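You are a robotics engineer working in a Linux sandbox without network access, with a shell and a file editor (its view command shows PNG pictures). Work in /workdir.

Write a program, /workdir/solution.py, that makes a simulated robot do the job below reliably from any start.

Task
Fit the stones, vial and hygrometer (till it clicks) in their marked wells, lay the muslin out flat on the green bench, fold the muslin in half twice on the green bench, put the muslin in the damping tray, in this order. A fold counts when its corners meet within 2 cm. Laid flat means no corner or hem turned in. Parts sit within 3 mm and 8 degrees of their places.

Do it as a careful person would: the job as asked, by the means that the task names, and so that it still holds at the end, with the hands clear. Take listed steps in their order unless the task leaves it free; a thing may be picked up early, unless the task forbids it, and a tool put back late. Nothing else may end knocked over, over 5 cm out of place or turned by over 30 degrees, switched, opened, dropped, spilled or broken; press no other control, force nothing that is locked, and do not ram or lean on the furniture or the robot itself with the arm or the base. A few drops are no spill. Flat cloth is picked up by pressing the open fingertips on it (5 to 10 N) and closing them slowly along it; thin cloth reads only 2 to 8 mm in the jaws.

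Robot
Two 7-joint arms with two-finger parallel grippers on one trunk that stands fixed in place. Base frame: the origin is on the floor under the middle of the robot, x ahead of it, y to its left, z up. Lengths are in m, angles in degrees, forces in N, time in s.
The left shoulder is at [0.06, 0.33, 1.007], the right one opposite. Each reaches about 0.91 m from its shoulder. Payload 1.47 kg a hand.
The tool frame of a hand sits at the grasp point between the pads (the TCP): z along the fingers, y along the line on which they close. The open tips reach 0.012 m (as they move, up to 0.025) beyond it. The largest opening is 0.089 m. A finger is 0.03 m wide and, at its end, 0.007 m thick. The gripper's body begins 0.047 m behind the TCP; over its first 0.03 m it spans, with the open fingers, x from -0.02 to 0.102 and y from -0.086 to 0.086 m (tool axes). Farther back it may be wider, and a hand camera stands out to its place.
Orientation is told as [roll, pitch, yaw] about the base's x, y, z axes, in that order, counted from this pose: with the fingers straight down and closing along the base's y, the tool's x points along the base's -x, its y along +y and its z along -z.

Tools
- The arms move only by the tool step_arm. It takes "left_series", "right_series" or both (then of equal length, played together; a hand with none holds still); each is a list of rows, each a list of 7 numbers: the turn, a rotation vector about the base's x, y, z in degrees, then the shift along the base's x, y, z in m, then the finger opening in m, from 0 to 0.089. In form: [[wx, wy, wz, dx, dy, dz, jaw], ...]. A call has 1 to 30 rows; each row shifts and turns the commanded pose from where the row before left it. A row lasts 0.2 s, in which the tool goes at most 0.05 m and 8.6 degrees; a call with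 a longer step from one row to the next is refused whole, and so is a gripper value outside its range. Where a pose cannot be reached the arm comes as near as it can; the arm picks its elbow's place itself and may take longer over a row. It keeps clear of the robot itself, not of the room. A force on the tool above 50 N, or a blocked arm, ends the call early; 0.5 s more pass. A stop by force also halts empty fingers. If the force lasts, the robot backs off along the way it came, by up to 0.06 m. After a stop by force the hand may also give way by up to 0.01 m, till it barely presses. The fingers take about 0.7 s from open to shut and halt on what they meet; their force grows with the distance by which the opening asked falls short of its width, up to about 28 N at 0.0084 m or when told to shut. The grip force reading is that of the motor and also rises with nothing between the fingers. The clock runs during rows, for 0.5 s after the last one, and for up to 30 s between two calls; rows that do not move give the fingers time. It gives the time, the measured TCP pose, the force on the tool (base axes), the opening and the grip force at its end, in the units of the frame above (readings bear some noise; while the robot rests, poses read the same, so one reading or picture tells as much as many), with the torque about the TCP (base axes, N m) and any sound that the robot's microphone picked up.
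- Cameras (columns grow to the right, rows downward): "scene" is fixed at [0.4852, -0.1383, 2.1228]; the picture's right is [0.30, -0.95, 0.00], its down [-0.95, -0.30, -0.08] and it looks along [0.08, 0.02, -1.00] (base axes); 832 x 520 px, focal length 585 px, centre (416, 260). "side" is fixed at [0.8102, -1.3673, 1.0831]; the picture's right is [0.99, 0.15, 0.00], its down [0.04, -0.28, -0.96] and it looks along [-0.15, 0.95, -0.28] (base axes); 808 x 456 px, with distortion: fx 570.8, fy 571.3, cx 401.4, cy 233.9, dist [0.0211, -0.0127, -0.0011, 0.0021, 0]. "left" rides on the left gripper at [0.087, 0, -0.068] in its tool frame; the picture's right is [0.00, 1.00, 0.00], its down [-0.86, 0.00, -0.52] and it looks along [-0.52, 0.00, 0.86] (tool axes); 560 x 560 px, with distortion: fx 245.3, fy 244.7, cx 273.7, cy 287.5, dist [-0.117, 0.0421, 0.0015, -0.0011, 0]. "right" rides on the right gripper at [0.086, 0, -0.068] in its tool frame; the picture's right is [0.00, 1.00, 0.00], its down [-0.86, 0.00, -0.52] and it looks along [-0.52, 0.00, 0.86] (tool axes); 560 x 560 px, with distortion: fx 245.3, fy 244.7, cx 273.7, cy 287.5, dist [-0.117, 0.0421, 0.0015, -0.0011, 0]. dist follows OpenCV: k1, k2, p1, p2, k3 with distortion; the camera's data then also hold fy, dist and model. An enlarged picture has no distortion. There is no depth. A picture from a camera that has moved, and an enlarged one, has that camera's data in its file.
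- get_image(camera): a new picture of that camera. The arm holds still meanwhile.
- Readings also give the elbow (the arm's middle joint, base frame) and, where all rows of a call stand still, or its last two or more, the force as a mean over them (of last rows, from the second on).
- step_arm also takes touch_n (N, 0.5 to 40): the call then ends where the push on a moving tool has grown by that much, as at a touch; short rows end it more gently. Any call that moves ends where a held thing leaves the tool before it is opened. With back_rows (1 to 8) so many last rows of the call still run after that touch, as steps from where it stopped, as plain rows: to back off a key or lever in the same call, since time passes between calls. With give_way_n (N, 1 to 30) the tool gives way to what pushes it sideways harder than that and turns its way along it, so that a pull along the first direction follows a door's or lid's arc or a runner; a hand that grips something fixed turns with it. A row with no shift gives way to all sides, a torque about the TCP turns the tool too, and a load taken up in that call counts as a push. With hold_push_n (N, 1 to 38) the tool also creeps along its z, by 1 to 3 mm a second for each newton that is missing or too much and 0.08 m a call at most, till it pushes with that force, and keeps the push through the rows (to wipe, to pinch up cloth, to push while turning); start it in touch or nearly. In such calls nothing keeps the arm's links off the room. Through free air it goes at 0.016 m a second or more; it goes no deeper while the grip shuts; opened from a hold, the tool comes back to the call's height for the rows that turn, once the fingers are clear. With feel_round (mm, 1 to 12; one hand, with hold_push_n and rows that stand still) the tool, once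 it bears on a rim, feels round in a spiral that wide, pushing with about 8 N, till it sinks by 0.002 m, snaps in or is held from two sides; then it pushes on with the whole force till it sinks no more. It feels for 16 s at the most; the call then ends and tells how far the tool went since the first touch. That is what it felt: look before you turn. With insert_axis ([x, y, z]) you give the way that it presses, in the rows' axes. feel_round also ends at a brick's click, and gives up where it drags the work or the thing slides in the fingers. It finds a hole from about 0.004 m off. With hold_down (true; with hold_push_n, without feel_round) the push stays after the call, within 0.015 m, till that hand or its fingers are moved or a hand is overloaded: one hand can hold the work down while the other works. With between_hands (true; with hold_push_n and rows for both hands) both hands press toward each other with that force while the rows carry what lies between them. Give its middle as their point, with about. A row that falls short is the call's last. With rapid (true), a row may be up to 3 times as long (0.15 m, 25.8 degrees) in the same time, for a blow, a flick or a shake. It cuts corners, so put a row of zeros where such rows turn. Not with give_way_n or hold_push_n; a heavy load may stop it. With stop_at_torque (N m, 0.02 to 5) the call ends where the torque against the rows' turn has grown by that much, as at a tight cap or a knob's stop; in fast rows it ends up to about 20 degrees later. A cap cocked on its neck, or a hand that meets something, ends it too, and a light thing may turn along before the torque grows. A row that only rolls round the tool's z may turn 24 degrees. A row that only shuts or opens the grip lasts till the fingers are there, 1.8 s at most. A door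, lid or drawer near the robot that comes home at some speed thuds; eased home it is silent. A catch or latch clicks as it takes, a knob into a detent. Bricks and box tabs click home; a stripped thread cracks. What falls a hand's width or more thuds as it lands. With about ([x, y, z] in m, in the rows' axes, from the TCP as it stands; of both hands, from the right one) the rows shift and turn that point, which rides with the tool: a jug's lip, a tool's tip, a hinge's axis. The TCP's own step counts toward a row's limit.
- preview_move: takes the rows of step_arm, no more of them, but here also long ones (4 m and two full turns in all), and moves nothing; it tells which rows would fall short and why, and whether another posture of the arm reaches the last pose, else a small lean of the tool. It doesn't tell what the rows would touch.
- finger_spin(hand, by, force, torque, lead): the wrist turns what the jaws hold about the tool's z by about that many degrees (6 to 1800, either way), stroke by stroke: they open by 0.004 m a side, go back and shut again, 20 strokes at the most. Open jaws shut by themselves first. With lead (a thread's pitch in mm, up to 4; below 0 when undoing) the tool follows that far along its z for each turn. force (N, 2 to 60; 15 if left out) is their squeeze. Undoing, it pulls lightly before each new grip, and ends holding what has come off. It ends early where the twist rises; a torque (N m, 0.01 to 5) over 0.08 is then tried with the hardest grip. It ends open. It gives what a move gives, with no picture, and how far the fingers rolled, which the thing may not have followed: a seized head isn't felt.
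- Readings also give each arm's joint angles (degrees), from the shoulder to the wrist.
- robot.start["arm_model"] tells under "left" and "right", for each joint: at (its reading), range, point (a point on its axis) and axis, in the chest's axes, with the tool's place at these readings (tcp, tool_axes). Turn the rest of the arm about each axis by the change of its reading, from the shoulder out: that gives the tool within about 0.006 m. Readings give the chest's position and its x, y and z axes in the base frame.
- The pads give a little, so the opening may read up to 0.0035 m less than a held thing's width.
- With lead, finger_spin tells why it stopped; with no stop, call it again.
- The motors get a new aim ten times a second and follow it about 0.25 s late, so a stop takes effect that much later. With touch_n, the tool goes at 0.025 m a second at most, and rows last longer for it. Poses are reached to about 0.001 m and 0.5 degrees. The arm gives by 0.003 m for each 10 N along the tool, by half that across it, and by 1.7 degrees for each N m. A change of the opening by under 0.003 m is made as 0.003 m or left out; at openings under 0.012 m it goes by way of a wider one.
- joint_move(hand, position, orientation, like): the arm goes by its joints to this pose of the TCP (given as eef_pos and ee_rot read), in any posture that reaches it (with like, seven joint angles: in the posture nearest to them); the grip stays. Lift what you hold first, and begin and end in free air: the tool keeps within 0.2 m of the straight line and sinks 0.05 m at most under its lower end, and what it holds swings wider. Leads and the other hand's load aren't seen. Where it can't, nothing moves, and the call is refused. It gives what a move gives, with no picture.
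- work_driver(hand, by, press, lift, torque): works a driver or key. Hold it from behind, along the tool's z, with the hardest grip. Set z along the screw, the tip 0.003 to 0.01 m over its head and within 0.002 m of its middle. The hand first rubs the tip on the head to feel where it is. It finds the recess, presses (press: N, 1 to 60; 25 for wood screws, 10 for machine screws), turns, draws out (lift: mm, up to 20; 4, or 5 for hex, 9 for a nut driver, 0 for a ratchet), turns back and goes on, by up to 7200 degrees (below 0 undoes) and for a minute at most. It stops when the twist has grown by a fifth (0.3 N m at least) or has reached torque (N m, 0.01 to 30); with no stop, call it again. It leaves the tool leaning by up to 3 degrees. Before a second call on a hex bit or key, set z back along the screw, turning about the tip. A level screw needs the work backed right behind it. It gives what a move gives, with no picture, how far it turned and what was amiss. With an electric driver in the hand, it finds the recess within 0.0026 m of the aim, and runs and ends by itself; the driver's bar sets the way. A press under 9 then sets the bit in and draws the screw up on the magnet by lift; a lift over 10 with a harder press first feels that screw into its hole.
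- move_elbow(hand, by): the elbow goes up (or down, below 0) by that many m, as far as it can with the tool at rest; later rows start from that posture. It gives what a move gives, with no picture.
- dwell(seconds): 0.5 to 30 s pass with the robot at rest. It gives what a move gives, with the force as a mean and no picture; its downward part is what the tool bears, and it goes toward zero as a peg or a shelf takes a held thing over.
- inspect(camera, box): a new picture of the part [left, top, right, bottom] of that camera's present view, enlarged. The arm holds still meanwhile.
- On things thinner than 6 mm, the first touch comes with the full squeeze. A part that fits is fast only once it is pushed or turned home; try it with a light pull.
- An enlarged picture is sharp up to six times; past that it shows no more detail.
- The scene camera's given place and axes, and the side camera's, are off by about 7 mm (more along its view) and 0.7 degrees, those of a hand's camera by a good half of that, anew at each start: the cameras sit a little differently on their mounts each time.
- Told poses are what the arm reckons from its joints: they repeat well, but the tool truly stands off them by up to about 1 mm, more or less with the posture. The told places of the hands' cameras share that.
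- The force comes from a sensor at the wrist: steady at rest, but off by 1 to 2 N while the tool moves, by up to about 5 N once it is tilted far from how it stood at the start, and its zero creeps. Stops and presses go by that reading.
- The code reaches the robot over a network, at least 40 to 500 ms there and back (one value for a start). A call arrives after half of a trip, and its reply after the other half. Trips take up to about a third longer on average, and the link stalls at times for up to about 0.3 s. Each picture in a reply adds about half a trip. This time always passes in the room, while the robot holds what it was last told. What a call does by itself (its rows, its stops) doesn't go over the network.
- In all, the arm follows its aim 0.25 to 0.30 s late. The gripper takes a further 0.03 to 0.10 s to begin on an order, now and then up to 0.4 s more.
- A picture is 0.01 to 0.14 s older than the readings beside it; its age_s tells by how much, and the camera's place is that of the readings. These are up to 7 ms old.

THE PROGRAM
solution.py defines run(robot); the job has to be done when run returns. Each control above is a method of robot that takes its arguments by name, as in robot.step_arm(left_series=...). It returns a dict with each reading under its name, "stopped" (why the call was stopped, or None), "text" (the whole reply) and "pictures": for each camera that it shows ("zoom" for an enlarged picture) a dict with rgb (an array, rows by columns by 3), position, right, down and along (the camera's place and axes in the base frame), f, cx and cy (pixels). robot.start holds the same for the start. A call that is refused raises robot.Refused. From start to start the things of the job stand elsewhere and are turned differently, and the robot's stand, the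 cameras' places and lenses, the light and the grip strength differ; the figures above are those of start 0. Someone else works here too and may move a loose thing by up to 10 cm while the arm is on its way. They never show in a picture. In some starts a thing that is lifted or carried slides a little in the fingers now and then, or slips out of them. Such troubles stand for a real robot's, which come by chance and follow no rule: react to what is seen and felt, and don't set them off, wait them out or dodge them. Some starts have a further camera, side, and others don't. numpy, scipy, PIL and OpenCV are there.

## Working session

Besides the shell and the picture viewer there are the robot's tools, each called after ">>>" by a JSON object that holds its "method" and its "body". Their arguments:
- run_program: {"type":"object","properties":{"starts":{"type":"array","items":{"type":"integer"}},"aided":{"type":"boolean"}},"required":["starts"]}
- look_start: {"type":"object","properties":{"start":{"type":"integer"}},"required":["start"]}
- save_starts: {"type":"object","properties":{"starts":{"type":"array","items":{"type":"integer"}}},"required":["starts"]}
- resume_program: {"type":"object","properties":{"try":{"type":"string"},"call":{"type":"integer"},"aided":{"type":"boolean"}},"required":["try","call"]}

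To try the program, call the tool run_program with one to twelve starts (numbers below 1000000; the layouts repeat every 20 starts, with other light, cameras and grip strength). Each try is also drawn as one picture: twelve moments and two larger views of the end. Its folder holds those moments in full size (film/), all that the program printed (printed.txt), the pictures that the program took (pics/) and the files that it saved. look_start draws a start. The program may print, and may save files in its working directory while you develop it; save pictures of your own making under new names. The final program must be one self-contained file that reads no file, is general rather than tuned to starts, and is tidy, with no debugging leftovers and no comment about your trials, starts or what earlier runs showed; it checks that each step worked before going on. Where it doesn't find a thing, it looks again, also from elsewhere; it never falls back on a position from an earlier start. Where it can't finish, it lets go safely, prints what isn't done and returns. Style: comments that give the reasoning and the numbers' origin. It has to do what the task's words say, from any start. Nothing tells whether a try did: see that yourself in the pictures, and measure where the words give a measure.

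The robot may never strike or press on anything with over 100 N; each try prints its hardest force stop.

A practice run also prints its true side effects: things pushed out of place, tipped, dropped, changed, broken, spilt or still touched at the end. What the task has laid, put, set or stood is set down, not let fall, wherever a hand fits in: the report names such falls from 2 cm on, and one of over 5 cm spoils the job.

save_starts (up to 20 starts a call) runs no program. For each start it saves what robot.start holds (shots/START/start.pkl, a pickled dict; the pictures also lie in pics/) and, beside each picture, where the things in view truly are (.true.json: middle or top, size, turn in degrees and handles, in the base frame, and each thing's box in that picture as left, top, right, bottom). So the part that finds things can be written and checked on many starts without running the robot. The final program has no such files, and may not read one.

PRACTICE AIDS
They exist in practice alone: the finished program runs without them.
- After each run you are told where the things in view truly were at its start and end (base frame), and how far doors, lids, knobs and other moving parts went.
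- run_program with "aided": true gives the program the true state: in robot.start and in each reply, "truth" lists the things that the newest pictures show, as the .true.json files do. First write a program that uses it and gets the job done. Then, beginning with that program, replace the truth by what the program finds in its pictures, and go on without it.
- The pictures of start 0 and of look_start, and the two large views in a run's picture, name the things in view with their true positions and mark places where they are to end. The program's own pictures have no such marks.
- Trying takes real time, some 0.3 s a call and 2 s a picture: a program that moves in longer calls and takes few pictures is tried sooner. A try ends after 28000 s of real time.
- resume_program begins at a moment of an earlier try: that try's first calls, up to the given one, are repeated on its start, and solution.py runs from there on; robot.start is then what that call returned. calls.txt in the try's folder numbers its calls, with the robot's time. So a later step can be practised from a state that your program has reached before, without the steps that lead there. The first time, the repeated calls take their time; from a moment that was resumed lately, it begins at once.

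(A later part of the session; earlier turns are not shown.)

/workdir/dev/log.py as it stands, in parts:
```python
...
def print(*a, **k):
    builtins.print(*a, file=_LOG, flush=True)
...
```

>>> {"method": "run_program", "body": {"starts": [352,353,354,355,356,357,358,359,360,361,362,363], "aided": true}}

```text
start 352: the program ran to its end; ended at 588 s after 304 calls; force stops 0; side effects: none; picture: runs/047_start352/film.png
truly, at the start (base frame, m): damping tray middle [0.431, -0.475, 0.745], turned -1.0 degrees; clay stone middle [0.374, -0.583, 0.749], turned 179.0 degrees; clay stone middle [0.375, -0.515, 0.749], turned 179.0 degrees; clay stone middle [0.377, -0.447, 0.749], turned 179.0 degrees; water vial middle [0.486, -0.476, 0.774], turned 179.0 degrees; hygrometer middle [0.484, -0.576, 0.748], turned -1.0 degrees; muslin middle [0.507, 0.242, 0.751], its own corners [[0.534, 0.263, 0.731], [0.602, 0.261, 0.751], [0.459, 0.203, 0.755], [0.366, 0.22, 0.732]], 18% lying open; green bench top [0.58, -0.18, 0.73], turned -90.0 degrees; damper top [0.43, -0.518, 0.737], turned -1.0 degrees
truly, at the end (base frame, m): damping tray middle [0.431, -0.475, 0.745], turned -1.0 degrees; clay stone middle [0.374, -0.583, 0.749], turned 179.0 degrees; clay stone middle [0.375, -0.515, 0.749], turned 179.0 degrees; clay stone middle [0.377, -0.447, 0.749], turned 179.0 degrees; water vial middle [0.486, -0.476, 0.774], turned 179.0 degrees; hygrometer middle [0.484, -0.576, 0.748], turned -1.0 degrees; muslin middle [0.431, 0.084, 0.738], its own corners [[0.51, 0.199, 0.737], [0.495, -0.044, 0.736], [0.532, -0.054, 0.731], [0.499, 0.17, 0.731]], 40% lying open; green bench top [0.58, -0.18, 0.73], turned -90.0 degrees; damper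 top [0.43, -0.518, 0.737], turned -1.0 degrees

start 353: the program ran to its end; ended at 630 s after 262 calls; force stops 0; side effects: none; picture: runs/047_start353/film.png
truly, at the start (base frame, m): damping tray middle [0.435, -0.273, 0.745], turned -164.0 degrees; clay stone middle [0.457, -0.152, 0.749], turned 16.0 degrees; clay stone middle [0.476, -0.217, 0.749], turned 16.0 degrees; clay stone middle [0.495, -0.283, 0.749], turned 16.0 degrees; water vial middle [0.382, -0.289, 0.774], turned 16.0 degrees; hygrometer middle [0.354, -0.193, 0.748], turned -164.0 degrees; muslin middle [0.633, 0.373, 0.752], its own corners [[0.651, 0.393, 0.731], [0.721, 0.415, 0.756], [0.578, 0.352, 0.787], [0.493, 0.357, 0.731]], 16% lying open; green bench top [0.63, -0.13, 0.73], turned -90.0 degrees; damper top [0.423, -0.232, 0.737], turned -164.0 degrees
truly, at the end (base frame, m): damping tray middle [0.435, -0.273, 0.745], turned -164.0 degrees; clay stone middle [0.457, -0.152, 0.749], turned 16.0 degrees; clay stone middle [0.476, -0.217, 0.749], turned 16.0 degrees; clay stone middle [0.495, -0.283, 0.749], turned 16.0 degrees; water vial middle [0.382, -0.289, 0.774], turned 16.0 degrees; hygrometer middle [0.354, -0.193, 0.748], turned -164.0 degrees; muslin middle [0.395, 0.19, 0.735], its own corners [[0.379, 0.046, 0.732], [0.532, 0.04, 0.731], [0.495, 0.268, 0.745], [0.355, 0.313, 0.739]], 58% lying open; green bench top [0.63, -0.13, 0.73], turned -90.0 degrees; damper top [0.423, -0.232, 0.737], turned -164.0 degrees

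start 354: the program ran to its end; ended at 634 s after 302 calls; force stops 0; side effects: none; picture: runs/047_start354/film.png
truly, at the start (base frame, m): damping tray middle [0.369, -0.479, 0.745], turned -168.0 degrees; clay stone middle [0.399, -0.36, 0.749], turned 12.0 degrees; clay stone middle [0.414, -0.426, 0.749], turned 12.0 degrees; clay stone middle [0.428, -0.493, 0.749], turned 12.0 degrees; water vial middle [0.315, -0.491, 0.774], turned 12.0 degrees; hygrometer middle [0.294, -0.393, 0.748], turned -168.0 degrees; muslin middle [0.623, 0.28, 0.749], its own corners [[0.653, 0.292, 0.731], [0.725, 0.308, 0.743], [0.57, 0.295, 0.754], [0.515, 0.329, 0.731]], 20% lying open; green bench top [0.58, -0.23, 0.73], turned -90.0 degrees; damper top [0.36, -0.437, 0.737], turned -168.0 degrees
truly, at the end (base frame, m): damping tray middle [0.369, -0.479, 0.745], turned -168.0 degrees; clay stone middle [0.399, -0.36, 0.749], turned 12.0 degrees; clay stone middle [0.414, -0.426, 0.749], turned 12.0 degrees; clay stone middle [0.428, -0.493, 0.749], turned 12.0 degrees; water vial middle [0.315, -0.491, 0.774], turned 12.0 degrees; hygrometer middle [0.294, -0.393, 0.748], turned -168.0 degrees; muslin middle [0.464, 0.053, 0.739], its own corners [[0.552, 0.145, 0.744], [0.553, 0.148, 0.731], [0.552, -0.047, 0.738], [0.548, -0.038, 0.743]], 34% lying open; green bench top [0.58, -0.23, 0.73], turned -90.0 degrees; damper top [0.36, -0.437, 0.737], turned -168.0 degrees

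start 355: the program ran to its end; ended at 408 s after 188 calls; force stops 0; side effects: none; picture: runs/047_start355/film.png
truly, at the start (base frame, m): damping tray middle [0.499, -0.283, 0.745], turned 99.0 degrees; clay stone middle [0.616, -0.32, 0.749], turned -81.0 degrees; clay stone middle [0.549, -0.331, 0.749], turned -81.0 degrees; clay stone middle [0.482, -0.342, 0.749], turned -81.0 degrees; water vial middle [0.49, -0.229, 0.774], turned -81.0 degrees; hygrometer middle [0.589, -0.213, 0.748], turned 99.0 degrees; muslin middle [0.613, 0.293, 0.752], its own corners [[0.632, 0.317, 0.731], [0.703, 0.342, 0.756], [0.551, 0.276, 0.775], [0.476, 0.233, 0.731]], 18% lying open; green bench top [0.63, -0.13, 0.73], turned -90.0 degrees; damper top [0.541, -0.276, 0.737], turned 99.0 degrees
truly, at the end (base frame, m): damping tray middle [0.499, -0.283, 0.745], turned 99.0 degrees; clay stone middle [0.616, -0.32, 0.749], turned -81.0 degrees; clay stone middle [0.549, -0.331, 0.749], turned -81.0 degrees; clay stone middle [0.482, -0.342, 0.749], turned -81.0 degrees; water vial middle [0.49, -0.229, 0.774], turned -81.0 degrees; hygrometer middle [0.589, -0.213, 0.748], turned 99.0 degrees; muslin middle [0.445, 0.123, 0.736], its own corners [[0.538, 0.012, 0.735], [0.534, 0.026, 0.739], [0.537, 0.212, 0.735], [0.515, 0.208, 0.741]], 36% lying open; green bench top [0.63, -0.13, 0.73], turned -90.0 degrees; damper top [0.541, -0.276, 0.737], turned 99.0 degrees

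start 356: the program ran to its end; ended at 639 s after 269 calls; force stops 0; side effects: none; picture: runs/047_start356/film.png
truly, at the start (base frame, m): damping tray middle [0.413, -0.336, 0.745], turned 161.0 degrees; clay stone middle [0.501, -0.25, 0.749], turned -19.0 degrees; clay stone middle [0.479, -0.315, 0.749], turned -19.0 degrees; clay stone middle [0.456, -0.379, 0.749], turned -19.0 degrees; water vial middle [0.361, -0.318, 0.774], turned -19.0 degrees; hygrometer middle [0.394, -0.224, 0.748], turned 161.0 degrees; muslin middle [0.638, 0.257, 0.752], its own corners [[0.615, 0.309, 0.733], [0.7, 0.322, 0.753], [0.578, 0.211, 0.758], [0.513, 0.207, 0.731]], 18% lying open; green bench top [0.58, -0.18, 0.73], turned -90.0 degrees; damper top [0.427, -0.295, 0.737], turned 161.0 degrees
truly, at the end (base frame, m): damping tray middle [0.413, -0.336, 0.745], turned 161.0 degrees; clay stone middle [0.501, -0.25, 0.749], turned -19.0 degrees; clay stone middle [0.479, -0.315, 0.749], turned -19.0 degrees; clay stone middle [0.456, -0.379, 0.749], turned -19.0 degrees; water vial middle [0.361, -0.318, 0.774], turned -19.0 degrees; hygrometer middle [0.394, -0.224, 0.748], turned 161.0 degrees; muslin middle [0.369, 0.127, 0.74], its own corners [[0.476, 0.026, 0.739], [0.491, 0.162, 0.75], [0.47, 0.169, 0.732], [0.384, 0.028, 0.736]], 33% lying open; green bench top [0.58, -0.18, 0.73], turned -90.0 degrees; damper top [0.427, -0.295, 0.737], turned 161.0 degrees

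start 357: the program ran to its end; ended at 325 s after 164 calls; force stops 0; side effects: none; picture: runs/047_start357/film.png
truly, at the start (base frame, m): damping tray middle [0.5, -0.389, 0.745], turned -82.0 degrees; clay stone middle [0.383, -0.349, 0.749], turned 98.0 degrees; clay stone middle [0.451, -0.34, 0.749], turned 98.0 degrees; clay stone middle [0.518, -0.331, 0.749], turned 98.0 degrees; water vial middle [0.507, -0.443, 0.774], turned 98.0 degrees; hygrometer middle [0.408, -0.457, 0.748], turned -82.0 degrees; muslin middle [0.63, 0.257, 0.749], its own corners [[0.654, 0.265, 0.731], [0.725, 0.252, 0.753], [0.591, 0.29, 0.742], [0.504, 0.283, 0.731]], 20% lying open; green bench top [0.68, -0.23, 0.73], turned -90.0 degrees; damper top [0.457, -0.395, 0.737], turned -82.0 degrees
truly, at the end (base frame, m): damping tray middle [0.5, -0.389, 0.745], turned -82.0 degrees; clay stone middle [0.383, -0.349, 0.749], turned 98.0 degrees; clay stone middle [0.451, -0.34, 0.749], turned 98.0 degrees; clay stone middle [0.518, -0.331, 0.749], turned 98.0 degrees; water vial middle [0.507, -0.443, 0.774], turned 98.0 degrees; hygrometer middle [0.408, -0.457, 0.748], turned -82.0 degrees; muslin middle [0.468, 0.07, 0.739], its own corners [[0.571, -0.053, 0.738], [0.573, 0.172, 0.74], [0.516, 0.178, 0.735], [0.5, -0.051, 0.734]], 40% lying open; green bench top [0.68, -0.23, 0.73], turned -90.0 degrees; damper top [0.457, -0.395, 0.737], turned -82.0 degrees

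start 358: the program ran to its end; ended at 279 s after 126 calls; force stops 0; side effects: none; picture: runs/047_start358/film.png
truly, at the start (base frame, m): damping tray middle [0.449, -0.397, 0.745], turned 159.0 degrees; clay stone middle [0.54, -0.314, 0.749], turned -21.0 degrees; clay stone middle [0.515, -0.378, 0.749], turned -21.0 degrees; clay stone middle [0.491, -0.441, 0.749], turned -21.0 degrees; water vial middle [0.398, -0.378, 0.774], turned -21.0 degrees; hygrometer middle [0.433, -0.284, 0.748], turned 159.0 degrees; muslin middle [0.539, 0.19, 0.753], its own corners [[0.557, 0.221, 0.733], [0.634, 0.226, 0.763], [0.509, 0.154, 0.758], [0.401, 0.141, 0.731]], 17% lying open; green bench top [0.58, -0.23, 0.73], turned -90.0 degrees; damper top [0.464, -0.357, 0.737], turned 159.0 degrees
truly, at the end (base frame, m): damping tray middle [0.449, -0.397, 0.745], turned 159.0 degrees; clay stone middle [0.54, -0.314, 0.749], turned -21.0 degrees; clay stone middle [0.515, -0.378, 0.749], turned -21.0 degrees; clay stone middle [0.491, -0.441, 0.749], turned -21.0 degrees; water vial middle [0.398, -0.378, 0.774], turned -21.0 degrees; hygrometer middle [0.433, -0.284, 0.748], turned 159.0 degrees; muslin middle [0.449, 0.087, 0.739], its own corners [[0.538, -0.011, 0.731], [0.496, -0.007, 0.745], [0.546, 0.185, 0.744], [0.537, 0.19, 0.746]], 33% lying open; green bench top [0.58, -0.23, 0.73], turned -90.0 degrees; damper top [0.464, -0.357, 0.737], turned 159.0 degrees

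start 359: the program ran to its end; ended at 652 s after 276 calls; force stops 0; side effects: none; picture: runs/047_start359/film.png
truly, at the start (base frame, m): damping tray middle [0.474, -0.303, 0.745], turned -84.0 degrees; clay stone middle [0.359, -0.26, 0.749], turned 96.0 degrees; clay stone middle [0.426, -0.253, 0.749], turned 96.0 degrees; clay stone middle [0.494, -0.246, 0.749], turned 96.0 degrees; water vial middle [0.48, -0.358, 0.774], turned 96.0 degrees; hygrometer middle [0.38, -0.369, 0.748], turned -84.0 degrees; muslin middle [0.538, 0.326, 0.75], its own corners [[0.548, 0.359, 0.734], [0.629, 0.355, 0.752], [0.511, 0.272, 0.741], [0.413, 0.349, 0.731]], 16% lying open; green bench top [0.63, -0.13, 0.73], turned -90.0 degrees; damper top [0.431, -0.308, 0.737], turned -84.0 degrees
truly, at the end (base frame, m): damping tray middle [0.474, -0.303, 0.745], turned -84.0 degrees; clay stone middle [0.359, -0.26, 0.749], turned 96.0 degrees; clay stone middle [0.426, -0.253, 0.749], turned 96.0 degrees; clay stone middle [0.494, -0.246, 0.749], turned 96.0 degrees; water vial middle [0.48, -0.358, 0.774], turned 96.0 degrees; hygrometer middle [0.38, -0.369, 0.748], turned -84.0 degrees; muslin middle [0.361, 0.141, 0.736], its own corners [[0.346, -0.095, 0.731], [0.489, 0.168, 0.742], [0.308, 0.35, 0.731], [0.469, 0.142, 0.73]], 33% lying open; green bench top [0.63, -0.13, 0.73], turned -90.0 degrees; damper top [0.431, -0.308, 0.737], turned -84.0 degrees

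start 360: the program ran to its end; ended at 370 s after 177 calls; force stops 0; side effects: none; picture: runs/047_start360/film.png
truly, at the start (base frame, m): damping tray middle [0.473, -0.455, 0.745], turned -3.0 degrees; clay stone middle [0.413, -0.562, 0.749], turned 177.0 degrees; clay stone middle [0.416, -0.494, 0.749], turned 177.0 degrees; clay stone middle [0.419, -0.427, 0.749], turned 177.0 degrees; water vial middle [0.528, -0.458, 0.774], turned 177.0 degrees; hygrometer middle [0.523, -0.558, 0.748], turned -3.0 degrees; muslin middle [0.637, 0.291, 0.752], its own corners [[0.654, 0.315, 0.734], [0.727, 0.339, 0.746], [0.583, 0.263, 0.768], [0.489, 0.279, 0.734]], 21% lying open; green bench top [0.68, -0.18, 0.73], turned -90.0 degrees; damper top [0.471, -0.498, 0.737], turned -3.0 degrees
truly, at the end (base frame, m): damping tray middle [0.473, -0.455, 0.745], turned -3.0 degrees; clay stone middle [0.413, -0.562, 0.749], turned 177.0 degrees; clay stone middle [0.416, -0.494, 0.749], turned 177.0 degrees; clay stone middle [0.419, -0.427, 0.749], turned 177.0 degrees; water vial middle [0.528, -0.458, 0.774], turned 177.0 degrees; hygrometer middle [0.523, -0.558, 0.748], turned -3.0 degrees; muslin middle [0.441, 0.043, 0.74], its own corners [[0.551, -0.07, 0.731], [0.484, -0.031, 0.74], [0.476, 0.136, 0.731], [0.491, 0.175, 0.731]], 33% lying open; green bench top [0.68, -0.18, 0.73], turned -90.0 degrees; damper top [0.471, -0.498, 0.737], turned -3.0 degrees

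start 361: the program ran to its end; ended at 623 s after 285 calls; force stops 0; side effects: none; picture: runs/047_start361/film.png
truly, at the start (base frame, m): damping tray middle [0.417, -0.452, 0.745], turned -1.0 degrees; clay stone middle [0.361, -0.561, 0.749], turned 179.0 degrees; clay stone middle [0.362, -0.493, 0.749], turned 179.0 degrees; clay stone middle [0.363, -0.425, 0.749], turned 179.0 degrees; water vial middle [0.472, -0.453, 0.774], turned 179.0 degrees; hygrometer middle [0.471, -0.553, 0.748], turned -1.0 degrees; muslin middle [0.603, 0.324, 0.752], its own corners [[0.617, 0.384, 0.731], [0.698, 0.327, 0.743], [0.575, 0.279, 0.753], [0.521, 0.374, 0.731]], 16% lying open; green bench top [0.58, -0.18, 0.73], turned -90.0 degrees; damper top [0.417, -0.495, 0.737], turned -1.0 degrees
truly, at the end (base frame, m): damping tray middle [0.417, -0.452, 0.745], turned -1.0 degrees; clay stone middle [0.361, -0.561, 0.749], turned 179.0 degrees; clay stone middle [0.362, -0.493, 0.749], turned 179.0 degrees; clay stone middle [0.363, -0.425, 0.749], turned 179.0 degrees; water vial middle [0.472, -0.453, 0.774], turned 179.0 degrees; hygrometer middle [0.471, -0.553, 0.748], turned -1.0 degrees; muslin middle [0.474, 0.107, 0.737], its own corners [[0.568, -0.01, 0.731], [0.563, 0.015, 0.734], [0.557, 0.236, 0.735], [0.574, 0.206, 0.731]], 39% lying open; green bench top [0.58, -0.18, 0.73], turned -90.0 degrees; damper top [0.417, -0.495, 0.737], turned -1.0 degrees

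start 362: the program ran to its end; ended at 347 s after 167 calls; force stops 0; side effects: none; picture: runs/047_start362/film.png
truly, at the start (base frame, m): damping tray middle [0.374, -0.443, 0.745], turned -172.0 degrees; clay stone middle [0.414, -0.326, 0.749], turned 8.0 degrees; clay stone middle [0.423, -0.394, 0.749], turned 8.0 degrees; clay stone middle [0.432, -0.461, 0.749], turned 8.0 degrees; water vial middle [0.32, -0.45, 0.774], turned 8.0 degrees; hygrometer middle [0.306, -0.351, 0.748], turned -172.0 degrees; muslin middle [0.534, 0.27, 0.747], its own corners [[0.589, 0.259, 0.731], [0.632, 0.229, 0.74], [0.479, 0.326, 0.746], [0.42, 0.321, 0.731]], 23% lying open; green bench top [0.58, -0.18, 0.73], turned -90.0 degrees; damper top [0.368, -0.4, 0.737], turned -172.0 degrees
truly, at the end (base frame, m): damping tray middle [0.374, -0.443, 0.745], turned -172.0 degrees; clay stone middle [0.414, -0.326, 0.749], turned 8.0 degrees; clay stone middle [0.423, -0.394, 0.749], turned 8.0 degrees; clay stone middle [0.432, -0.461, 0.749], turned 8.0 degrees; water vial middle [0.32, -0.45, 0.774], turned 8.0 degrees; hygrometer middle [0.306, -0.351, 0.748], turned -172.0 degrees; muslin middle [0.45, 0.088, 0.737], its own corners [[0.548, 0.191, 0.731], [0.515, -0.027, 0.734], [0.568, -0.008, 0.731], [0.534, 0.217, 0.741]], 40% lying open; green bench top [0.58, -0.18, 0.73], turned -90.0 degrees; damper top [0.368, -0.4, 0.737], turned -172.0 degrees

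start 363: the program ran to its end; ended at 473 s after 217 calls; force stops 0; side effects: none; picture: runs/047_start363/film.png
truly, at the start (base frame, m): damping tray middle [0.384, -0.423, 0.745], turned -22.0 degrees; clay stone middle [0.292, -0.505, 0.749], turned 158.0 degrees; clay stone middle [0.317, -0.442, 0.749], turned 158.0 degrees; clay stone middle [0.342, -0.379, 0.749], turned 158.0 degrees; water vial middle [0.435, -0.443, 0.774], turned 158.0 degrees; hygrometer middle [0.398, -0.536, 0.748], turned -22.0 degrees; muslin middle [0.52, 0.327, 0.753], its own corners [[0.535, 0.359, 0.737], [0.61, 0.338, 0.753], [0.448, 0.284, 0.757], [0.379, 0.327, 0.733]], 15% lying open; green bench top [0.58, -0.18, 0.73], turned -90.0 degrees; damper top [0.368, -0.463, 0.737], turned -22.0 degrees
truly, at the end (base frame, m): damping tray middle [0.384, -0.423, 0.745], turned -22.0 degrees; clay stone middle [0.292, -0.505, 0.749], turned 158.0 degrees; clay stone middle [0.317, -0.442, 0.749], turned 158.0 degrees; clay stone middle [0.342, -0.379, 0.749], turned 158.0 degrees; water vial middle [0.435, -0.443, 0.774], turned 158.0 degrees; hygrometer middle [0.398, -0.536, 0.748], turned -22.0 degrees; muslin middle [0.456, 0.096, 0.737], its own corners [[0.549, -0.028, 0.731], [0.535, -0.009, 0.734], [0.553, 0.201, 0.735], [0.544, 0.218, 0.736]], 39% lying open; green bench top [0.58, -0.18, 0.73], turned -90.0 degrees; damper top [0.368, -0.463, 0.737], turned -22.0 degrees
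```

```bash
cd /workdir && for d in runs/047_start*; do echo "== $d"; grep -a "TRIAL\|anew\|undone\|fold1\|Error\|Failed\|NOARR" $d/log.txt | cut -c1-260; done
```

```text
== runs/047_start352
LOOK 14 fold1 t500 a0.54 0.53 size [188, 194, 336, 337] gaps [0, 5, 25, 3] skew [4, 4, 90, 0] dent 2 z 8 true [24, 39, 293, 308, 316, 330]
TRIAL R0 L0 w 0.0021 0.0021 0.0021 0.0021 z [1, 6, 1, 8] drawn [16, 16, 24, 21] [44, 43, 24, 22] size [188, 194, 336, 337]
LOOK 15 undone t542 a0.46 0.45 size [191, 185, 270, 312] gaps [5, 2, 10, 15] skew [0, 0, 38, 2] dent 10 z 9 true [28, 39, 231, 242, 257, 265]
TRIAL R1 L1 w 0.0029 0.0029 0.0016 0.0016 z [1, 4, 1, 9] drawn [29, 29, 28, 26] [32, 31, 29, 28] size [191, 185, 271, 312]
LOOK 17 undone t586 a0.41 0.4 size [192, 175, 272, 261] gaps [2, 3, 8, 8] skew [0, 0, 35, 0] dent 12 z 7 true [32, 39, 214, 226, 243, 254]
== runs/047_start353
    if arms.reply['time'] > 620: raise Failed('time')
<run_path>.Failed: time
== runs/047_start354
LOOK 18 fold1 t584 a0.51 0.51 size [170, 167, 351, 357] gaps [0, 11, 1, 2] skew [4, 14, 11, 1] dent 4 z 14 true [8, 13, 345, 346, 350, 351]
TRIAL R2 L2 w 0.0024 0.0024 0.0092 0.0092 z [1, 14, 8, 13] drawn [53, 58, 43, 46] [74, 79, 77, 85] size [170, 167, 351, 357]
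LOOK 19 undone t632 a0.34 0.34 size [161, 173, 292, 209] gaps [7, 1, 0, 22] skew [2, 11, 3, 4] dent 11 z 14 true [11, 13, 183, 186, 192, 195]
== runs/047_start355
LOOK 10 fold1 t350 a0.51 0.49 size [167, 170, 354, 352] gaps [2, 5, 8, 2] skew [6, 4, 12, 5] dent 4 z 11 true [7, 26, 335, 335, 347, 347]
TRIAL R0 L3 w 0.005 0.005 0.0036 0.0036 z [5, 11, 4, 11] drawn [69, 61, 63, 66] [82, 73, 76, 91] size [167, 170, 354, 352]
LOOK 11 undone t406 a0.36 0.36 size [173, 169, 236, 257] gaps [16, 9, 17, 19] skew [4, 4, 14, 6] dent 18 z 11 true [15, 23, 183, 186, 197, 200]
== runs/047_start356
LOOK 10 fold1 t378 a0.53 0.52 size [174, 187, 335, 353] gaps [0, 2, 26, 2] skew [3, 2, 85, 2] dent 7 z 17 true [24, 42, 295, 319, 330, 354]
TRIAL R1 L0 w 0.004 0.004 0.0036 0.0036 z [1, 17, 1, 3] drawn [30, 31, 22, 22] [70, 72, 31, 46] size [174, 187, 335, 353]
LOOK 11 undone t432 a0.44 0.44 size [176, 186, 276, 311] gaps [19, 2, 16, 10] skew [6, 3, 55, 2] dent 13 z 17 true [35, 41, 200, 235, 235, 271]
LOOK 12 anew t476 a0.54 0.52 size [216, 176, 331, 323] gaps [23, 10, 11, 5] skew [90, 2, 37, 1] dent 4 z 17 true [25, 102, 305, 312, 316, 328]
TRIAL R2 L1 w 0.0036 0.0036 0.0019 0.0019 z [6, 17, 1, 4] drawn [32, 19, 13, 20] [60, 54, 13, 20] size [216, 176, 331, 323]
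LOOK 13 undone t524 a0.48 0.47 size [214, 190, 302, 267] gaps [37, 1, 10, 12] skew [90, 1, 38, 7] dent 13 z 18 true [25, 100, 243, 250, 258, 259]
TRIAL R0 L2 w 0.0108 0.0108 0.0 0.0 z [2, 18, 1, 5] drawn [30, 10, 8, 21] [30, 10, 8, 21] size [215, 190, 302, 267]
LOOK 15 undone t576 a0.43 0.42 size [209, 198, 227, 284] gaps [36, 3, 10, 21] skew [90, 2, 39, 8] dent 13 z 19 true [31, 93, 190, 197, 199, 216]
TRIAL R1 L3 w 0.0043 0.0043 0.0 0.0 z [2, 19, 5, 5] drawn [39, 51, 47, 26] [39, 50, 47, 26] size [208, 198, 226, 285]
LOOK 17 undone t636 a0.33 0.33 size [203, 184, 169, 223] gaps [40, 0, 16, 20] skew [90, 31, 52, 90] dent 24 z 20 true [29, 92, 137, 143, 165, 172]
== runs/047_start357
LOOK 6 fold1 t195 a0.51 0.49 size [179, 177, 335, 336] gaps [1, 5, 3, 3] skew [3, 4, 1, 0] dent 2 z 10 true [14, 32, 326, 327, 329, 331]
TRIAL R2 L1 w 0.0028 0.0028 0.0036 0.0036 z [4, 10, 1, 3] drawn [25, 24, 28, 25] [48, 46, 48, 50] size [179, 177, 335, 336]
LOOK 7 undone t246 a0.46 0.45 size [182, 178, 291, 314] gaps [8, 3, 1, 10] skew [2, 9, 3, 3] dent 6 z 10 true [13, 22, 280, 282, 283, 286]
LOOK 8 anew t283 a0.52 0.51 size [172, 194, 329, 343] gaps [1, 3, 8, 6] skew [14, 2, 7, 9] dent 4 z 10 true [57, 69, 315, 323, 324, 328]
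TRIAL R0 L2 w 0.002 0.002 0.002 0.002 z [5, 10, 6, 9] drawn [36, 41, 49, 46] [42, 50, 57, 53] size [172, 194, 329, 343]
LOOK 9 undone t322 a0.41 0.4 size [174, 193, 237, 303] gaps [12, 0, 1, 16] skew [10, 3, 11, 0] dent 10 z 10 true [58, 71, 225, 230, 235, 237]
== runs/047_start358
LOOK 6 fold1 t219 a0.50 0.49 size [164, 172, 351, 349] gaps [17, 6, 3, 0] skew [43, 5, 6, 5] dent 4 z 21 true [11, 46, 326, 327, 345, 346]
TRIAL R0 L2 w 0.0045 0.0045 0.0055 0.0055 z [17, 18, 1, 21] drawn [68, 65, 66, 60] [106, 102, 86, 74] size [164, 172, 351, 349]
LOOK 7 undone t276 a0.33 0.33 size [168, 168, 213, 266] gaps [28, 8, 0, 9] skew [55, 2, 1, 3] dent 9 z 16 true [10, 44, 197, 198, 201, 202]
== runs/047_start359
    if arms.reply['time'] > 620: raise Failed('time')
<run_path>.Failed: time
== runs/047_start360
LOOK 5 fold1 t181 a0.52 0.52 size [168, 166, 357, 362] gaps [1, 3, 0, 1] skew [3, 0, 2, 3] dent 2 z 5 true [12, 57, 303, 316, 352, 364]
TRIAL R0 L0 w 0.002 0.002 0.0031 0.0031 z [1, 2, 1, 5] drawn [32, 34, 29, 28] [35, 37, 49, 57] size [168, 166, 357, 362]
LOOK 6 undone t225 a0.47 0.47 size [169, 168, 356, 313] gaps [18, 0, 0, 15] skew [2, 1, 2, 3] dent 10 z 6 true [11, 68, 245, 256, 301, 312]
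LOOK 7 anew t261 a0.51 0.5 size [171, 162, 357, 352] gaps [0, 3, 6, 2] skew [1, 1, 10, 7] dent 8 z 15 true [50, 82, 277, 315, 322, 353]
TRIAL R1 L1 w 0.0023 0.0023 0.0027 0.0027 z [1, 1, 1, 15] drawn [31, 31, 36, 33] [49, 54, 50, 53] size [171, 162, 357, 352]
LOOK 8 undone t314 a0.44 0.43 size [174, 163, 299, 310] gaps [0, 5, 9, 2] skew [6, 3, 6, 6] dent 7 z 8 true [48, 82, 221, 259, 278, 307]
TRIAL R2 L2 w 0.0097 0.0097 0.0027 0.0027 z [1, 1, 1, 8] drawn [48, 52, 38, 30] [48, 55, 60, 47] size [174, 163, 299, 309]
LOOK 10 undone t367 a0.34 0.33 size [203, 156, 176, 295] gaps [0, 41, 6, 3] skew [90, 90, 9, 6] dent 47 z 10 true [42, 78, 167, 206, 219, 252]
== runs/047_start361
LOOK 9 fold1 t289 a0.51 0.49 size [167, 166, 357, 353] gaps [1, 4, 4, 1] skew [3, 4, 4, 3] dent 3 z 9 true [9, 10, 343, 347, 352, 356]
TRIAL R1 L1 w 0.0022 0.0022 0.0033 0.0033 z [1, 9, 1, 4] drawn [30, 34, 27, 33] [51, 70, 39, 51] size [167, 166, 357, 353]
LOOK 10 undone t346 a0.45 0.44 size [168, 165, 300, 330] gaps [6, 0, 3, 9] skew [1, 0, 30, 4] dent 6 z 10 true [17, 23, 261, 274, 281, 295]
LOOK 11 anew t382 a0.51 0.5 size [169, 166, 364, 347] gaps [6, 2, 9, 1] skew [4, 5, 10, 2] dent 4 z 7 true [17, 20, 340, 343, 346, 350]
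TRIAL R2 L2 w 0.0022 0.0022 0.0044 0.0044 z [1, 7, 1, 4] drawn [52, 50, 42, 42] [68, 67, 53, 53] size [169, 166, 364, 347]
LOOK 12 undone t428 a0.42 0.42 size [174, 169, 329, 266] gaps [17, 0, 2, 13] skew [2, 4, 12, 4] dent 11 z 7 true [17, 20, 257, 259, 263, 266]
LOOK 13 anew t466 a0.50 0.49 size [165, 166, 361, 348] gaps [17, 4, 8, 4] skew [46, 7, 10, 4] dent 5 z 11 true [13, 33, 337, 338, 345, 346]
TRIAL R0 L3 w 0.0022 0.0022 0.0081 0.0081 z [1, 11, 1, 4] drawn [47, 47, 50, 47] [51, 52, 50, 47] size [165, 166, 361, 348]
LOOK 14 undone t522 a0.44 0.43 size [166, 166, 329, 297] gaps [24, 5, 2, 9] skew [40, 4, 11, 4] dent 10 z 10 true [12, 33, 278, 282, 286, 290]
LOOK 15 anew t559 a0.50 0.49 size [166, 167, 343, 373] gaps [9, 15, 21, 3] skew [12, 12, 33, 9] dent 5 z 7 true [29, 33, 315, 338, 343, 366]
TRIAL R1 L0 w 0.0022 0.0022 0.0037 0.0037 z [1, 7, 1, 1] drawn [36, 32, 52, 53] [54, 48, 81, 86] size [166, 167, 343, 373]
LOOK 16 undone t620 a0.40 0.39 size [173, 169, 284, 266] gaps [26, 18, 14, 16] skew [90, 13, 31, 7] dent 18 z 5 true [26, 35, 191, 216, 221, 246]
== runs/047_start362
LOOK 6 fold1 t210 a0.49 0.47 size [180, 165, 324, 336] gaps [0, 7, 4, 4] skew [5, 9, 1, 12] dent 8 z 4 true [9, 97, 310, 318, 323, 331]
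TRIAL R2 L2 w 0.0028 0.0028 0.0 0.0 z [1, 4, 1, 4] drawn [50, 15, 17, 19] [52, 16, 17, 20] size [180, 165, 324, 336]
LOOK 7 undone t263 a0.43 0.42 size [187, 166, 263, 316] gaps [20, 3, 0, 7] skew [1, 11, 1, 6] dent 8 z 4 true [7, 67, 249, 255, 263, 268]
LOOK 8 anew t299 a0.48 0.48 size [206, 147, 323, 321] gaps [6, 13, 4, 0] skew [11, 6, 6, 43] dent 6 z 6 true [40, 57, 313, 319, 327, 328]
TRIAL R0 L3 w 0.0073 0.0073 0.0 0.0 z [1, 6, 1, 4] drawn [59, 42, 48, 43] [59, 42, 49, 44] size [206, 147, 323, 321]
LOOK 9 undone t345 a0.40 0.4 size [211, 161, 269, 260] gaps [34, 4, 21, 9] skew [90, 5, 19, 90] dent 23 z 11 true [31, 56, 200, 221, 228, 245]
== runs/047_start363
LOOK 11 fold1 t320 a0.49 0.49 size [163, 167, 345, 356] gaps [0, 8, 8, 0] skew [5, 1, 0, 5] dent 6 z 6 true [2, 16, 341, 342, 353, 354]
TRIAL R0 L3 w 0.0041 0.0041 0.0019 0.0019 z [6, 6, 1, 5] drawn [59, 58, 54, 53] [76, 75, 54, 55] size [163, 167, 345, 356]
LOOK 12 undone t365 a0.43 0.43 size [201, 222, 153, 416] gaps [41, 0, 0, 51] skew [90, 90, 90, 90] dent 54 z 6 true [1, 19, 246, 247, 258, 259]
LOOK 13 anew t402 a0.50 0.48 size [165, 167, 342, 362] gaps [10, 0, 4, 10] skew [9, 0, 2, 7] dent 5 z 7 true [7, 25, 339, 341, 344, 346]
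TRIAL R1 L0 w 0.0027 0.0024 0.0035 0.0035 z [6, 7, 1, 2] drawn [38, 35, 31, 31] [80, 67, 40, 61] size [165, 167, 342, 362]
LOOK 14 undone t471 a0.39 0.39 size [169, 184, 215, 317] gaps [16, 0, 0, 30] skew [1, 2, 51, 90] dent 24 z 6 true [19, 24, 211, 227, 229, 246]
```

```bash
cd /workdir && cat src/h_cloth.py src/g_sheet.py
```

```text
# ---------------------------------------------------------------- handling the muslin

PARKED = {'left': Pose([0.40, 0.50, 1.0], 180, jaw=OPEN), 'right': Pose([0.40, -0.50, 1.0], 180, jaw=OPEN)}
LET_GO_Z = 0.762                # the shut fingertips are then 7 mm over the bench


class Pinch:
    """Both fingertips land on the cloth, `jaw` apart about `middle`, and raise a pleat as they
    close. With `draw`, the finger that `way` points to stands still and the other comes to it."""

    def __init__(self, hand, middle, way, jaw, draw=True, lean=(0, 0)):
        self.hand, self.middle, self.way, self.jaw = hand, np.array(middle, float), unit(way), jaw
        self.draw, self.lean, self.floor, self.yaw = draw, lean, BENCH_Z, None

    @property
    def pleat(self):
        return self.middle + self.draw * self.jaw / 2 * self.way

    def pose(self, above):
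        """The fingertips so far above the cloth. The hand leans only about the line on which it
        closes, so that both tips come down together."""
        shoulder, across = SHOULDER[self.hand][:2], left_of(self.way)
        farthest = max(self.middle, self.pleat, key=lambda xy: length(xy - shoulder))
        across = across if across @ (farthest - shoulder) > 0 else -across
        pose = leaned(self.hand, Pose([*farthest, 0.76 + above], self.yaw or 0, self.lean, self.jaw), across, most=30)
        z = pose.axes[:, 2]
        tips = at_height(self.middle, self.floor + 0.002 + above + 0.015 * length(z[:2]))
        return pose.but(p=tips - tip_length(self.jaw) * z)

    def way_now(self, pose):
        return toward(heading(self.way) + pose.yaw - self.yaw)


def apart(a, b):
    """Distance between two convex outlines (or lines) that don't cross."""
    return min(-depth_in(one, p) for one, two in ((a, b), (b, a)) for p in two)


def footprint(xy, yaw):
    """What a gripper and its camera cover, seen from above."""
    return xy + np.array([[0.04, -0.09], [0.04, 0.09], [-0.125, 0.09], [-0.125, -0.09]]) @ toward(np.array([yaw, yaw + 90]))


class Handler:
    """Sees, pinches, carries and lets go of the muslin. It is worked on between the tray and the
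    bench's left edge, about the line y = middle."""

    def __init__(self, place):
        self.place, self.arms, self.eyes = place, place.arms, place.eyes
        # Nearer than 0.30 m the arms would meet the trunk.
        self.near = max(place.bench[:, 0].min() + 0.04, 0.30)
        # The vial stands as high as the gripper's body comes down, which reaches 0.125 m out.
        self.vial = place.tray.well(3)
        low, high = max(place.tray.outline(0.04)[:, 1].max(), self.vial[1] + 0.115), place.bench[:, 1].max() - 0.02
        self.middle, self.room = min((low + high) / 2, max(0.1, low + 0.21)), high - low
        self.expected, self.doubted, self.misses, self.holding = None, None, 0, []
        print('band', round(low, 3), round(high, 3), 'middle', round(self.middle, 3), 'near', round(self.near, 3))  #DEV

    def risen(self, hand, z):
        now = self.arms.cmd[hand]
        return leaned(hand, now.but(z=max(now.z, z)))

    def travel(self, goals):
        """The hands rise and go to their goals. A hand without one makes room, unless it holds the cloth."""
        free = [hand for hand in HANDS if all(pinch.hand != hand for pinch in self.holding)]
        goals = {hand: goals.get(hand, [PARKED[hand]]) for hand in free}
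        for _ in range(2):
            if not self.arms.go({hand: [self.risen(hand, 0.86)] + goals[hand] for hand in free}, step=0.048):
                return True
            self.arms.go({hand: self.risen(hand, 1.0) for hand in free})
            for hand in free:
                self.arms.unwind(hand)
        return False

    def look_at(self, hand, xy):
        """Takes the camera 0.5 m above xy, but no farther out than the arm can hold it upright."""
        out = xy - SHOULDER[hand][:2]
        camera = at_height(SHOULDER[hand][:2] + unit(out) * np.clip(length(out), 0.42, 0.56), BENCH_Z + 0.5)
        self.travel({hand: [self.eyes.pose_to_see(hand, camera, at_height(xy, BENCH_Z))]})
        for each in HANDS:
            self.arms.unwind(each)

    def blob(self, view, plan):
        found = plan.outlines(cloth_mask(self.place, plan, view)[0])
        return found[0] if found and area(found[0]) > 0.004 else None

    def search(self):
        """Looks for the muslin in wide views, over one part of the bench after another."""
        plan = Map(self.place.bench.mean(0), 0.75, 0.003)
        for hand, x, y in (('left', 0.55, 0.25), ('right', 0.55, -0.05), ('left', 0.75, 0.1), ('right', 0.7, -0.4)):
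            self.look_at(hand, np.array([x, y]))
            outline = self.blob(self.eyes.look(hand), plan)
            if outline is not None:
                return outline.mean(0)
        raise Failed('the muslin was not found on the bench')

    def look(self):
        """The muslin, seen whole. The right camera is the better measured one."""
        for _ in range(5):
            xy = self.search() if self.expected is None else self.expected
            hand = 'left' if xy[1] > self.middle + 0.1 else 'right'
            self.look_at(hand, xy)
            # This part of the picture is free of the fingers.
            view = self.eyes.look(hand, [100, 10, 450, 360])
            outline = self.blob(view, Map(xy, 0.4, 0.001))
            self.expected = None if outline is None else (outline.min(0) + outline.max(0)) / 2
            if outline is not None and view.holds(view.pixel(at_height(outline, CLOTH_Z)), 6).all():
                sheet = Sheet(outline)
                report(self, view, sheet)  #DEV
                return sheet
            print('   look again')  #DEV
        raise Failed('the muslin could not be seen whole')

    def shift_seen(self, hand, sheet, xy, half):
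        """How far the sheet lies off where it was seen, by a close look round xy; None if it has moved."""
        near, wide = Map(xy, half, 0.001), Map(xy, half + 0.02, 0.001)
        mask, shown = cloth_mask(self.place, near, self.eyes.zoom(hand, at_height(xy, CLOTH_Z), 1.2 * half))
        seen, known = (np.where(m, 1, -1).astype(np.float32) for m in (mask, wide.region(sheet.outline)))
        agree = cv2.matchTemplate(known, seen * shown, cv2.TM_CCORR) / max(shown.sum(), 1)
        shifts = 0.02 - 0.001 * np.indices(agree.shape)[::-1].reshape(2, -1).T
        # Along a straight hem any shift fits; the smallest is taken.
        best = np.argmax(agree.ravel() - 2 * length(shifts))
        print('   shift', hand, (shifts[best] * 1e3).round(), agree.ravel()[best].round(2))  #DEV
        return shifts[best] if agree.ravel()[best] > 0.75 and length(shifts[best]) < 0.017 else None

    def arrange(self, pinches):
        """Chooses the yaws. Returns whether the hands reach and keep clear of the tray and each other."""
        for pinch in pinches:
            pinch.floor = self.place.tray.floor_at(pinch.middle)
            room = depth_in(self.place.tray.outline(), pinch.middle)
            if (spare_reach(pinch.hand, pinch.pose(0.06)) < 0.018 or length(pinch.middle - self.vial) < 0.11
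                    or abs(room) < 0.035 or pinch.floor == STRIP_Z or pinch.middle[0] < 0.25):
                return False
        if len(pinches) == 1:
            pinch, = pinches
            pinch.yaw = self.arms.wrist_yaw(pinch.hand, pinch.middle, heading(pinch.way) + 90,
                                            near=azimuth(pinch.hand, pinch.middle) + 180)
            return True
        left, right = pinches
        turn = wrap(90 - heading(left.pleat - right.pleat))
        if abs(turn) > 105 or apart(*(np.array([SHOULDER[p.hand][:2], p.pleat]) for p in pinches)) < 0.12:
            return False
        options = []
        for pinch, side in zip(pinches, (1, -1)):
            # The wrist has to hold the yaw here, and all along the way on which the cloth is laid.
            later = [azimuth(pinch.hand, [x, self.middle + side * y]) - turn for x in (0.3, 0.75) for y in (0.08, 0.2)]
            stops = [azimuth(pinch.hand, pinch.middle), *later]
            yaws = heading(pinch.way) + 90 + 180 * np.arange(-2, 4)
            options.append(yaws[(yaws > max(stops) + 10) & (yaws < min(stops) + 350)])

        def room(yaws):
            return min(apart(footprint(left.pleat, yaws[0]), footprint(right.pleat, yaws[1])), 0.1)

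        yaws = max(itertools.product(*options), key=lambda y: room(y) - 1e-5 * sum(abs(np.array(y) - 180)), default=None)
        if yaws is None or room(yaws) < 0.025:
            return False
        left.yaw, right.yaw = yaws
        return True

    def land(self, pinches, sheet, half=0.06, press=True):
        """Sets the fingertips on the cloth, or just over it. Returns False if it isn't where it was seen."""
        arms = self.arms
        if not self.travel({p.hand: [p.pose(0.14).but(jaw=OPEN), p.pose(0.06).but(jaw=OPEN)] for p in pinches}):
            return False
        for pinch in pinches if sheet else []:
            shift = self.shift_seen(pinch.hand, sheet, pinch.middle, half)
            if shift is not None:
                pinch.middle += shift
            elif self.doubted is None or length(self.doubted - sheet.centre) > 0.01:
                # A tall heap looks different from near by. If it is seen here again, it has not moved.
                self.doubted = sheet.centre
                return False
        arms.go({p.hand: [p.pose(0.04), p.pose(0.012)] for p in pinches}, step=0.02)
        return not press or all(arms.touch_down(p.hand, p.pose(-0.01).z) for p in pinches)

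    def pinch(self, pinches, sheet, widths=(0.0013, OPEN), half=0.06, press=True):
        """Pinches and lifts by 3 cm. Returns whether all hold; if not, all that is held is let go.
        A ridge that already stands is taken 12 mm up, for a fingertip that grazed the flat cloth
        would drag one side in."""
        arms, more = self.arms, self.misses % 3
        for pinch in pinches:
            # After a miss the fingers take in more cloth, farther from its edge.
            pinch.jaw += 0.01 * more
            pinch.middle += 0.009 * more * pinch.draw * pinch.way
        if not self.land(pinches, sheet, half, press):
            self.let_go(smooth=True)
            return False
        paths = {}
        for pinch in pinches:
            pose, drawn = arms.cmd[pinch.hand], pinch.pleat - pinch.middle
            jaws = [pinch.jaw] * 3 + [*np.linspace(pinch.jaw, 0.014, 7)[1:], 0, 0]
            paths[pinch.hand] = [pose.but(jaw=jaw, xy=pose.xy + (1 - jaw / pinch.jaw) * drawn) for jaw in jaws]
        arms.play(paths, **({'hold_push_n': 8 + more} if press else {}))
        arms.go({p.hand: arms.cmd[p.hand].but(z=arms.cmd[p.hand].z + 0.03) for p in pinches})
        print('   widths', [arms.width(p.hand) for p in pinches], [p.middle.round(3).tolist() for p in pinches], [round(p.yaw) for p in pinches])  #DEV
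        held = all(widths[0] < arms.width(p.hand) < widths[1] for p in pinches)
        self.misses, self.holding = 0 if held else self.misses + 1, self.holding + pinches
        if not held:
            self.let_go(smooth=True)
        return held

    def carry(self, stations, **options):
        """Moves through the stations (a pose for each hand). If the cloth slips from a hand or an
        arm is stopped, what is still held is set down in the middle. Returns whether all went well."""
        arms, pinches = self.arms, self.holding
        stopped = arms.go({p.hand: [leaned(p.hand, each[p.hand]) for each in stations] for p in pinches}, **options)
        if not stopped and all(arms.width(p.hand) > 0.0005 for p in pinches):
            return True
        print('   LOST', stopped, [arms.width(p.hand) for p in pinches])  #DEV
        middle = np.mean([arms.cmd[p.hand].xy for p in pinches], 0)
        over = {p.hand: arms.cmd[p.hand].but(xy=arms.cmd[p.hand].xy - middle + [0.5, self.middle], lean=(0, 0),
                                             z=max(arms.cmd[p.hand].z, 1.0)) for p in pinches}
        arms.go({hand: [arms.cmd[hand].but(z=pose.z), leaned(hand, pose), leaned(hand, pose.but(z=0.78))]
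                 for hand, pose in over.items()}, step=0.03)
        self.let_go()
        self.expected = None
        return False

    def let_go(self, smooth=False, then=None):
        """Opens as the pinch closed, backward. To smooth, the fingertips press meanwhile and so
        spread the pleat, whose crease would stay otherwise; `then` is a last stroke for each hand."""
        arms, paths, pinches, self.holding = self.arms, {}, self.holding, []
        if not pinches:
            return
        for pinch in pinches:
            if smooth:
                arms.touch_down(pinch.hand, pinch.floor + 0.015, force=2.5)
            pose = arms.cmd[pinch.hand]
            back = -pinch.way_now(pose) * pinch.draw / 2
            path = [pose] * (2 if smooth else 0) + [pose.but(jaw=jaw, xy=pose.xy + jaw * back)
                                          for jaw in np.linspace(0.014, pinch.jaw + 0.004, 6)]
            if then:
                path += [path[-1].but(xy=path[-1].xy + part * then[pinch.hand]) for part in np.linspace(0.2, 1, 5)]
            paths[pinch.hand] = path
        arms.play(paths, **({'hold_push_n': 4} if smooth else {}))
        arms.go({p.hand: self.risen(p.hand, 0.82) for p in pinches}, step=0.02)


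# ---------------------------------------------------------------- seeing the muslin

SIDES = np.array([0.331, 0.353])        # the muslin's two sides
CLOTH_Z = BENCH_Z + 0.002


def evenly(outline, step=0.001):
    """The outline, smoothed, running anticlockwise, with a point each millimetre."""
    line = ndimage.gaussian_filter1d(outline, 1.2, axis=0, mode='wrap')
    if np.sum(cross(line, np.roll(line, -1, 0))) < 0:
        line = line[::-1]
    line = np.vstack([line, line[:1]])
    way = np.r_[0, np.cumsum(length(np.diff(line, axis=0)))]
    return np.stack([np.interp(np.arange(0, way[-1], step), way, values) for values in line.T], -1)


def cloth_mask(place, plan, view):
    """Where the view shows the muslin, and where it could. The muslin looks 0.25 warmer than the
    bench. So do the floor and the parts, which are left out, and the tray, which is 0.14 less yellow."""
    tray = place.tray
    z = CLOTH_Z + 0.01 * (tray.floor_at(plan.places.mean((0, 1))) == BAY_Z)
    warm, yellow, shown = plan.tints(view, z, 1.2, shade=1.3)
    shown &= ndimage.binary_erosion(plan.region(place.bench), iterations=int(0.006 / plan.cell))
    shown &= ~plan.region(tray.xy([0, WELL_V] + [0.135, 0.052] * SQUARE))
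    mask = (shown & (warm > 0.12) & ((yellow > 0) | ~plan.region(tray.outline(0.03)))).astype(np.uint8)
    return cv2.morphologyEx(mask, cv2.MORPH_OPEN, np.ones((3, 3), np.uint8)) > 0, shown


class Corner:
    """A tip of the muslin's outline. `hems` point from it along the outline, backward and forward.
    The score is 1 for a sharp right angle between long straight hems, and less for a fold's end."""

    def __init__(self, outline, index):
        self.index, self.p, count = index, outline[index], len(outline)
        self.hems, middles, straight = [], [], []
        for way in (-1, 1):
            near = outline[(index + way * np.arange(4, 32)) % count]
            middles.append(near.mean(0))
            hem = np.linalg.svd(near - middles[-1])[2][0]
            self.hems.append(hem * np.sign(hem @ (middles[-1] - self.p)))
            runs = (outline[(index + way * np.arange(3, k)) % count] for k in range(20, 90, 10))
            straight.append(sum(abs(cross(r - r[0], unit(r[-1] - r[0]))).max() < 0.0015 + 4e-5 * len(r) for r in runs))
        back, forth = self.hems
        self.angle = np.degrees(np.arccos(np.clip(back @ forth, -1, 1)))
        apex = middles[0] + back * cross(middles[1] - middles[0], forth) / (cross(back, forth) + 1e-9)
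        self.blunt = length(outline[(index + np.arange(-8, 9)) % count] - apex).min()
        self.score = (np.exp(-((self.angle - 90) / 18) ** 2 - (max(self.blunt - 0.002, 0) / 0.003) ** 2)
                      * (0.45 + 0.55 * min(straight) / 7))
        self.inward = unit(outline[(index + np.arange(-45, 46)) % count].mean(0) - self.p)


def corners_of(outline):
    """The places where the outline turns left by more than 22 degrees within 14 mm."""
    before, after = outline - np.roll(outline, 14, 0), np.roll(outline, -14, 0) - outline
    turn = np.degrees(np.arctan2(cross(before, after), np.sum(before * after, 1)))
    peaks = (turn == ndimage.maximum_filter1d(turn, 41, mode='wrap')) & (turn > 22)
    return [Corner(outline, index) for index in np.flatnonzero(peaks)]


def frame_of(outline):
    """The four points, anticlockwise, where the straight lines through the outline's sides meet."""
    box = cv2.boxPoints(cv2.minAreaRect(outline.astype(np.float32))).astype(float)
    box = box if cross(box[1] - box[0], box[2] - box[1]) > 0 else box[::-1]
    lines = []
    for start, end, opposite in zip(box, np.roll(box, -1, 0), np.roll(box, 1, 0)):
        way = unit(end - start)
        along, inward = (outline - start) @ way, (outline - start) @ left_of(way)
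        side = (abs(along / length(end - start) - 0.5) < 0.36) & (inward < length(opposite - start) / 2)
        if side.sum() < 10:
            return box
        slope, offset = np.polyfit(along[side], inward[side], 1)
        lines.append((start + offset * left_of(way), way + slope * left_of(way)))
    return np.array([p + u * cross(q - p, v) / cross(u, v) for (p, u), (q, v) in zip(lines[-1:] + lines, lines)])


class Sheet:
    """The muslin as seen from above. `open` is the share of its area that shows. Of its frame,
    `gaps` tell how far the cloth stays short of each corner, `skews` how far its tip there is off
    a right angle, `dent` how far a side strays from its line, and `size` the lengths of the two
    short and the two long sides."""

    def __init__(self, outline):
        self.outline = evenly(outline)
        self.open = area(self.outline) / SIDES.prod()
        self.corners, self.frame = corners_of(self.outline), frame_of(self.outline)
        self.centre = (self.outline.min(0) + self.outline.max(0)) / 2
        self.gaps = np.array([max(-depth_in(self.outline, p), 0) for p in self.frame])
        self.skews = np.array([min((abs(c.angle - 90) for c in self.corners if length(c.p - p) < 0.03), default=90)
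                               for p in self.frame])
        self.dent = max((abs(depth_in(self.frame, p)) for p in self.outline[::3]
                         if length(self.frame - p).min() > 0.04), default=1.0)
        sides = length(np.roll(self.frame, -1, 0) - self.frame)
        self.size = np.array(sorted((sides[0::2], sides[1::2]), key=sum))

    @property
    def shortfall(self):
        return (SIDES - self.size.T).max()

    @property
    def turned_in(self):
        """For each corner: even the smallest tip that can be tucked in blunts it by over 20 degrees."""
        return (self.gaps > 0.012) | (self.skews > 19)

    def nearest(self, corner):
        return int(np.argmin(length(self.frame - corner)))

    @property
    def rippled(self):
        """All four corners show, and the rest may be no more than ripples that draw the hems in."""
        return self.skews.max() <= 19 and self.gaps.max() < 0.018 and self.dent < 0.016 and self.shortfall < 0.028

    @property
    def flat(self):
        """Ripples take up to 13 mm off a side; a hem that is turned in takes more."""
        return not self.turned_in.any() and self.dent <= 0.01 and self.shortfall <= 0.0135


def middles_of(sheet):
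    """The middles of the sheet's near, right, far and left side."""
    middles = (sheet.frame + np.roll(sheet.frame, -1, 0)) / 2
    return np.roll(middles, -np.argmin(middles[:, 0]), 0)
```

```bash
cd /workdir && ls runs/047_start361 && python -c "
from PIL import Image
ims=[Image.open('runs/047_start%d/views.png'%k) for k in (354,355,357,358,360,361,363,356)]
print([i.size for i in ims])
W=max(i.size[0] for i in ims); H=sum(i.size[1] for i in ims)
m=Image.new('RGB',(W,H)); y=0
for i in ims: m.paste(i,(0,y)); y+=i.size[1]
m.save('v/m.png'); print(m.size)"
```

```text
bench.png
calls.txt
film
film.png
joints.txt
log.txt
look1.pkl
look10.pkl
look11.pkl
look12.pkl
look13.pkl
look14.pkl
look15.pkl
look16.pkl
look17.pkl
look2.pkl
look3.pkl
look4.pkl
look5.pkl
look6.pkl
look7.pkl
look8.pkl
look9.pkl
pics
plans.png
printed.txt
solution.py
views.png
[(2000, 250), (2000, 250), (2000, 250), (2000, 250), (2000, 250), (2000, 250), (2000, 250), (2000, 250)]
(2000, 2000)
```

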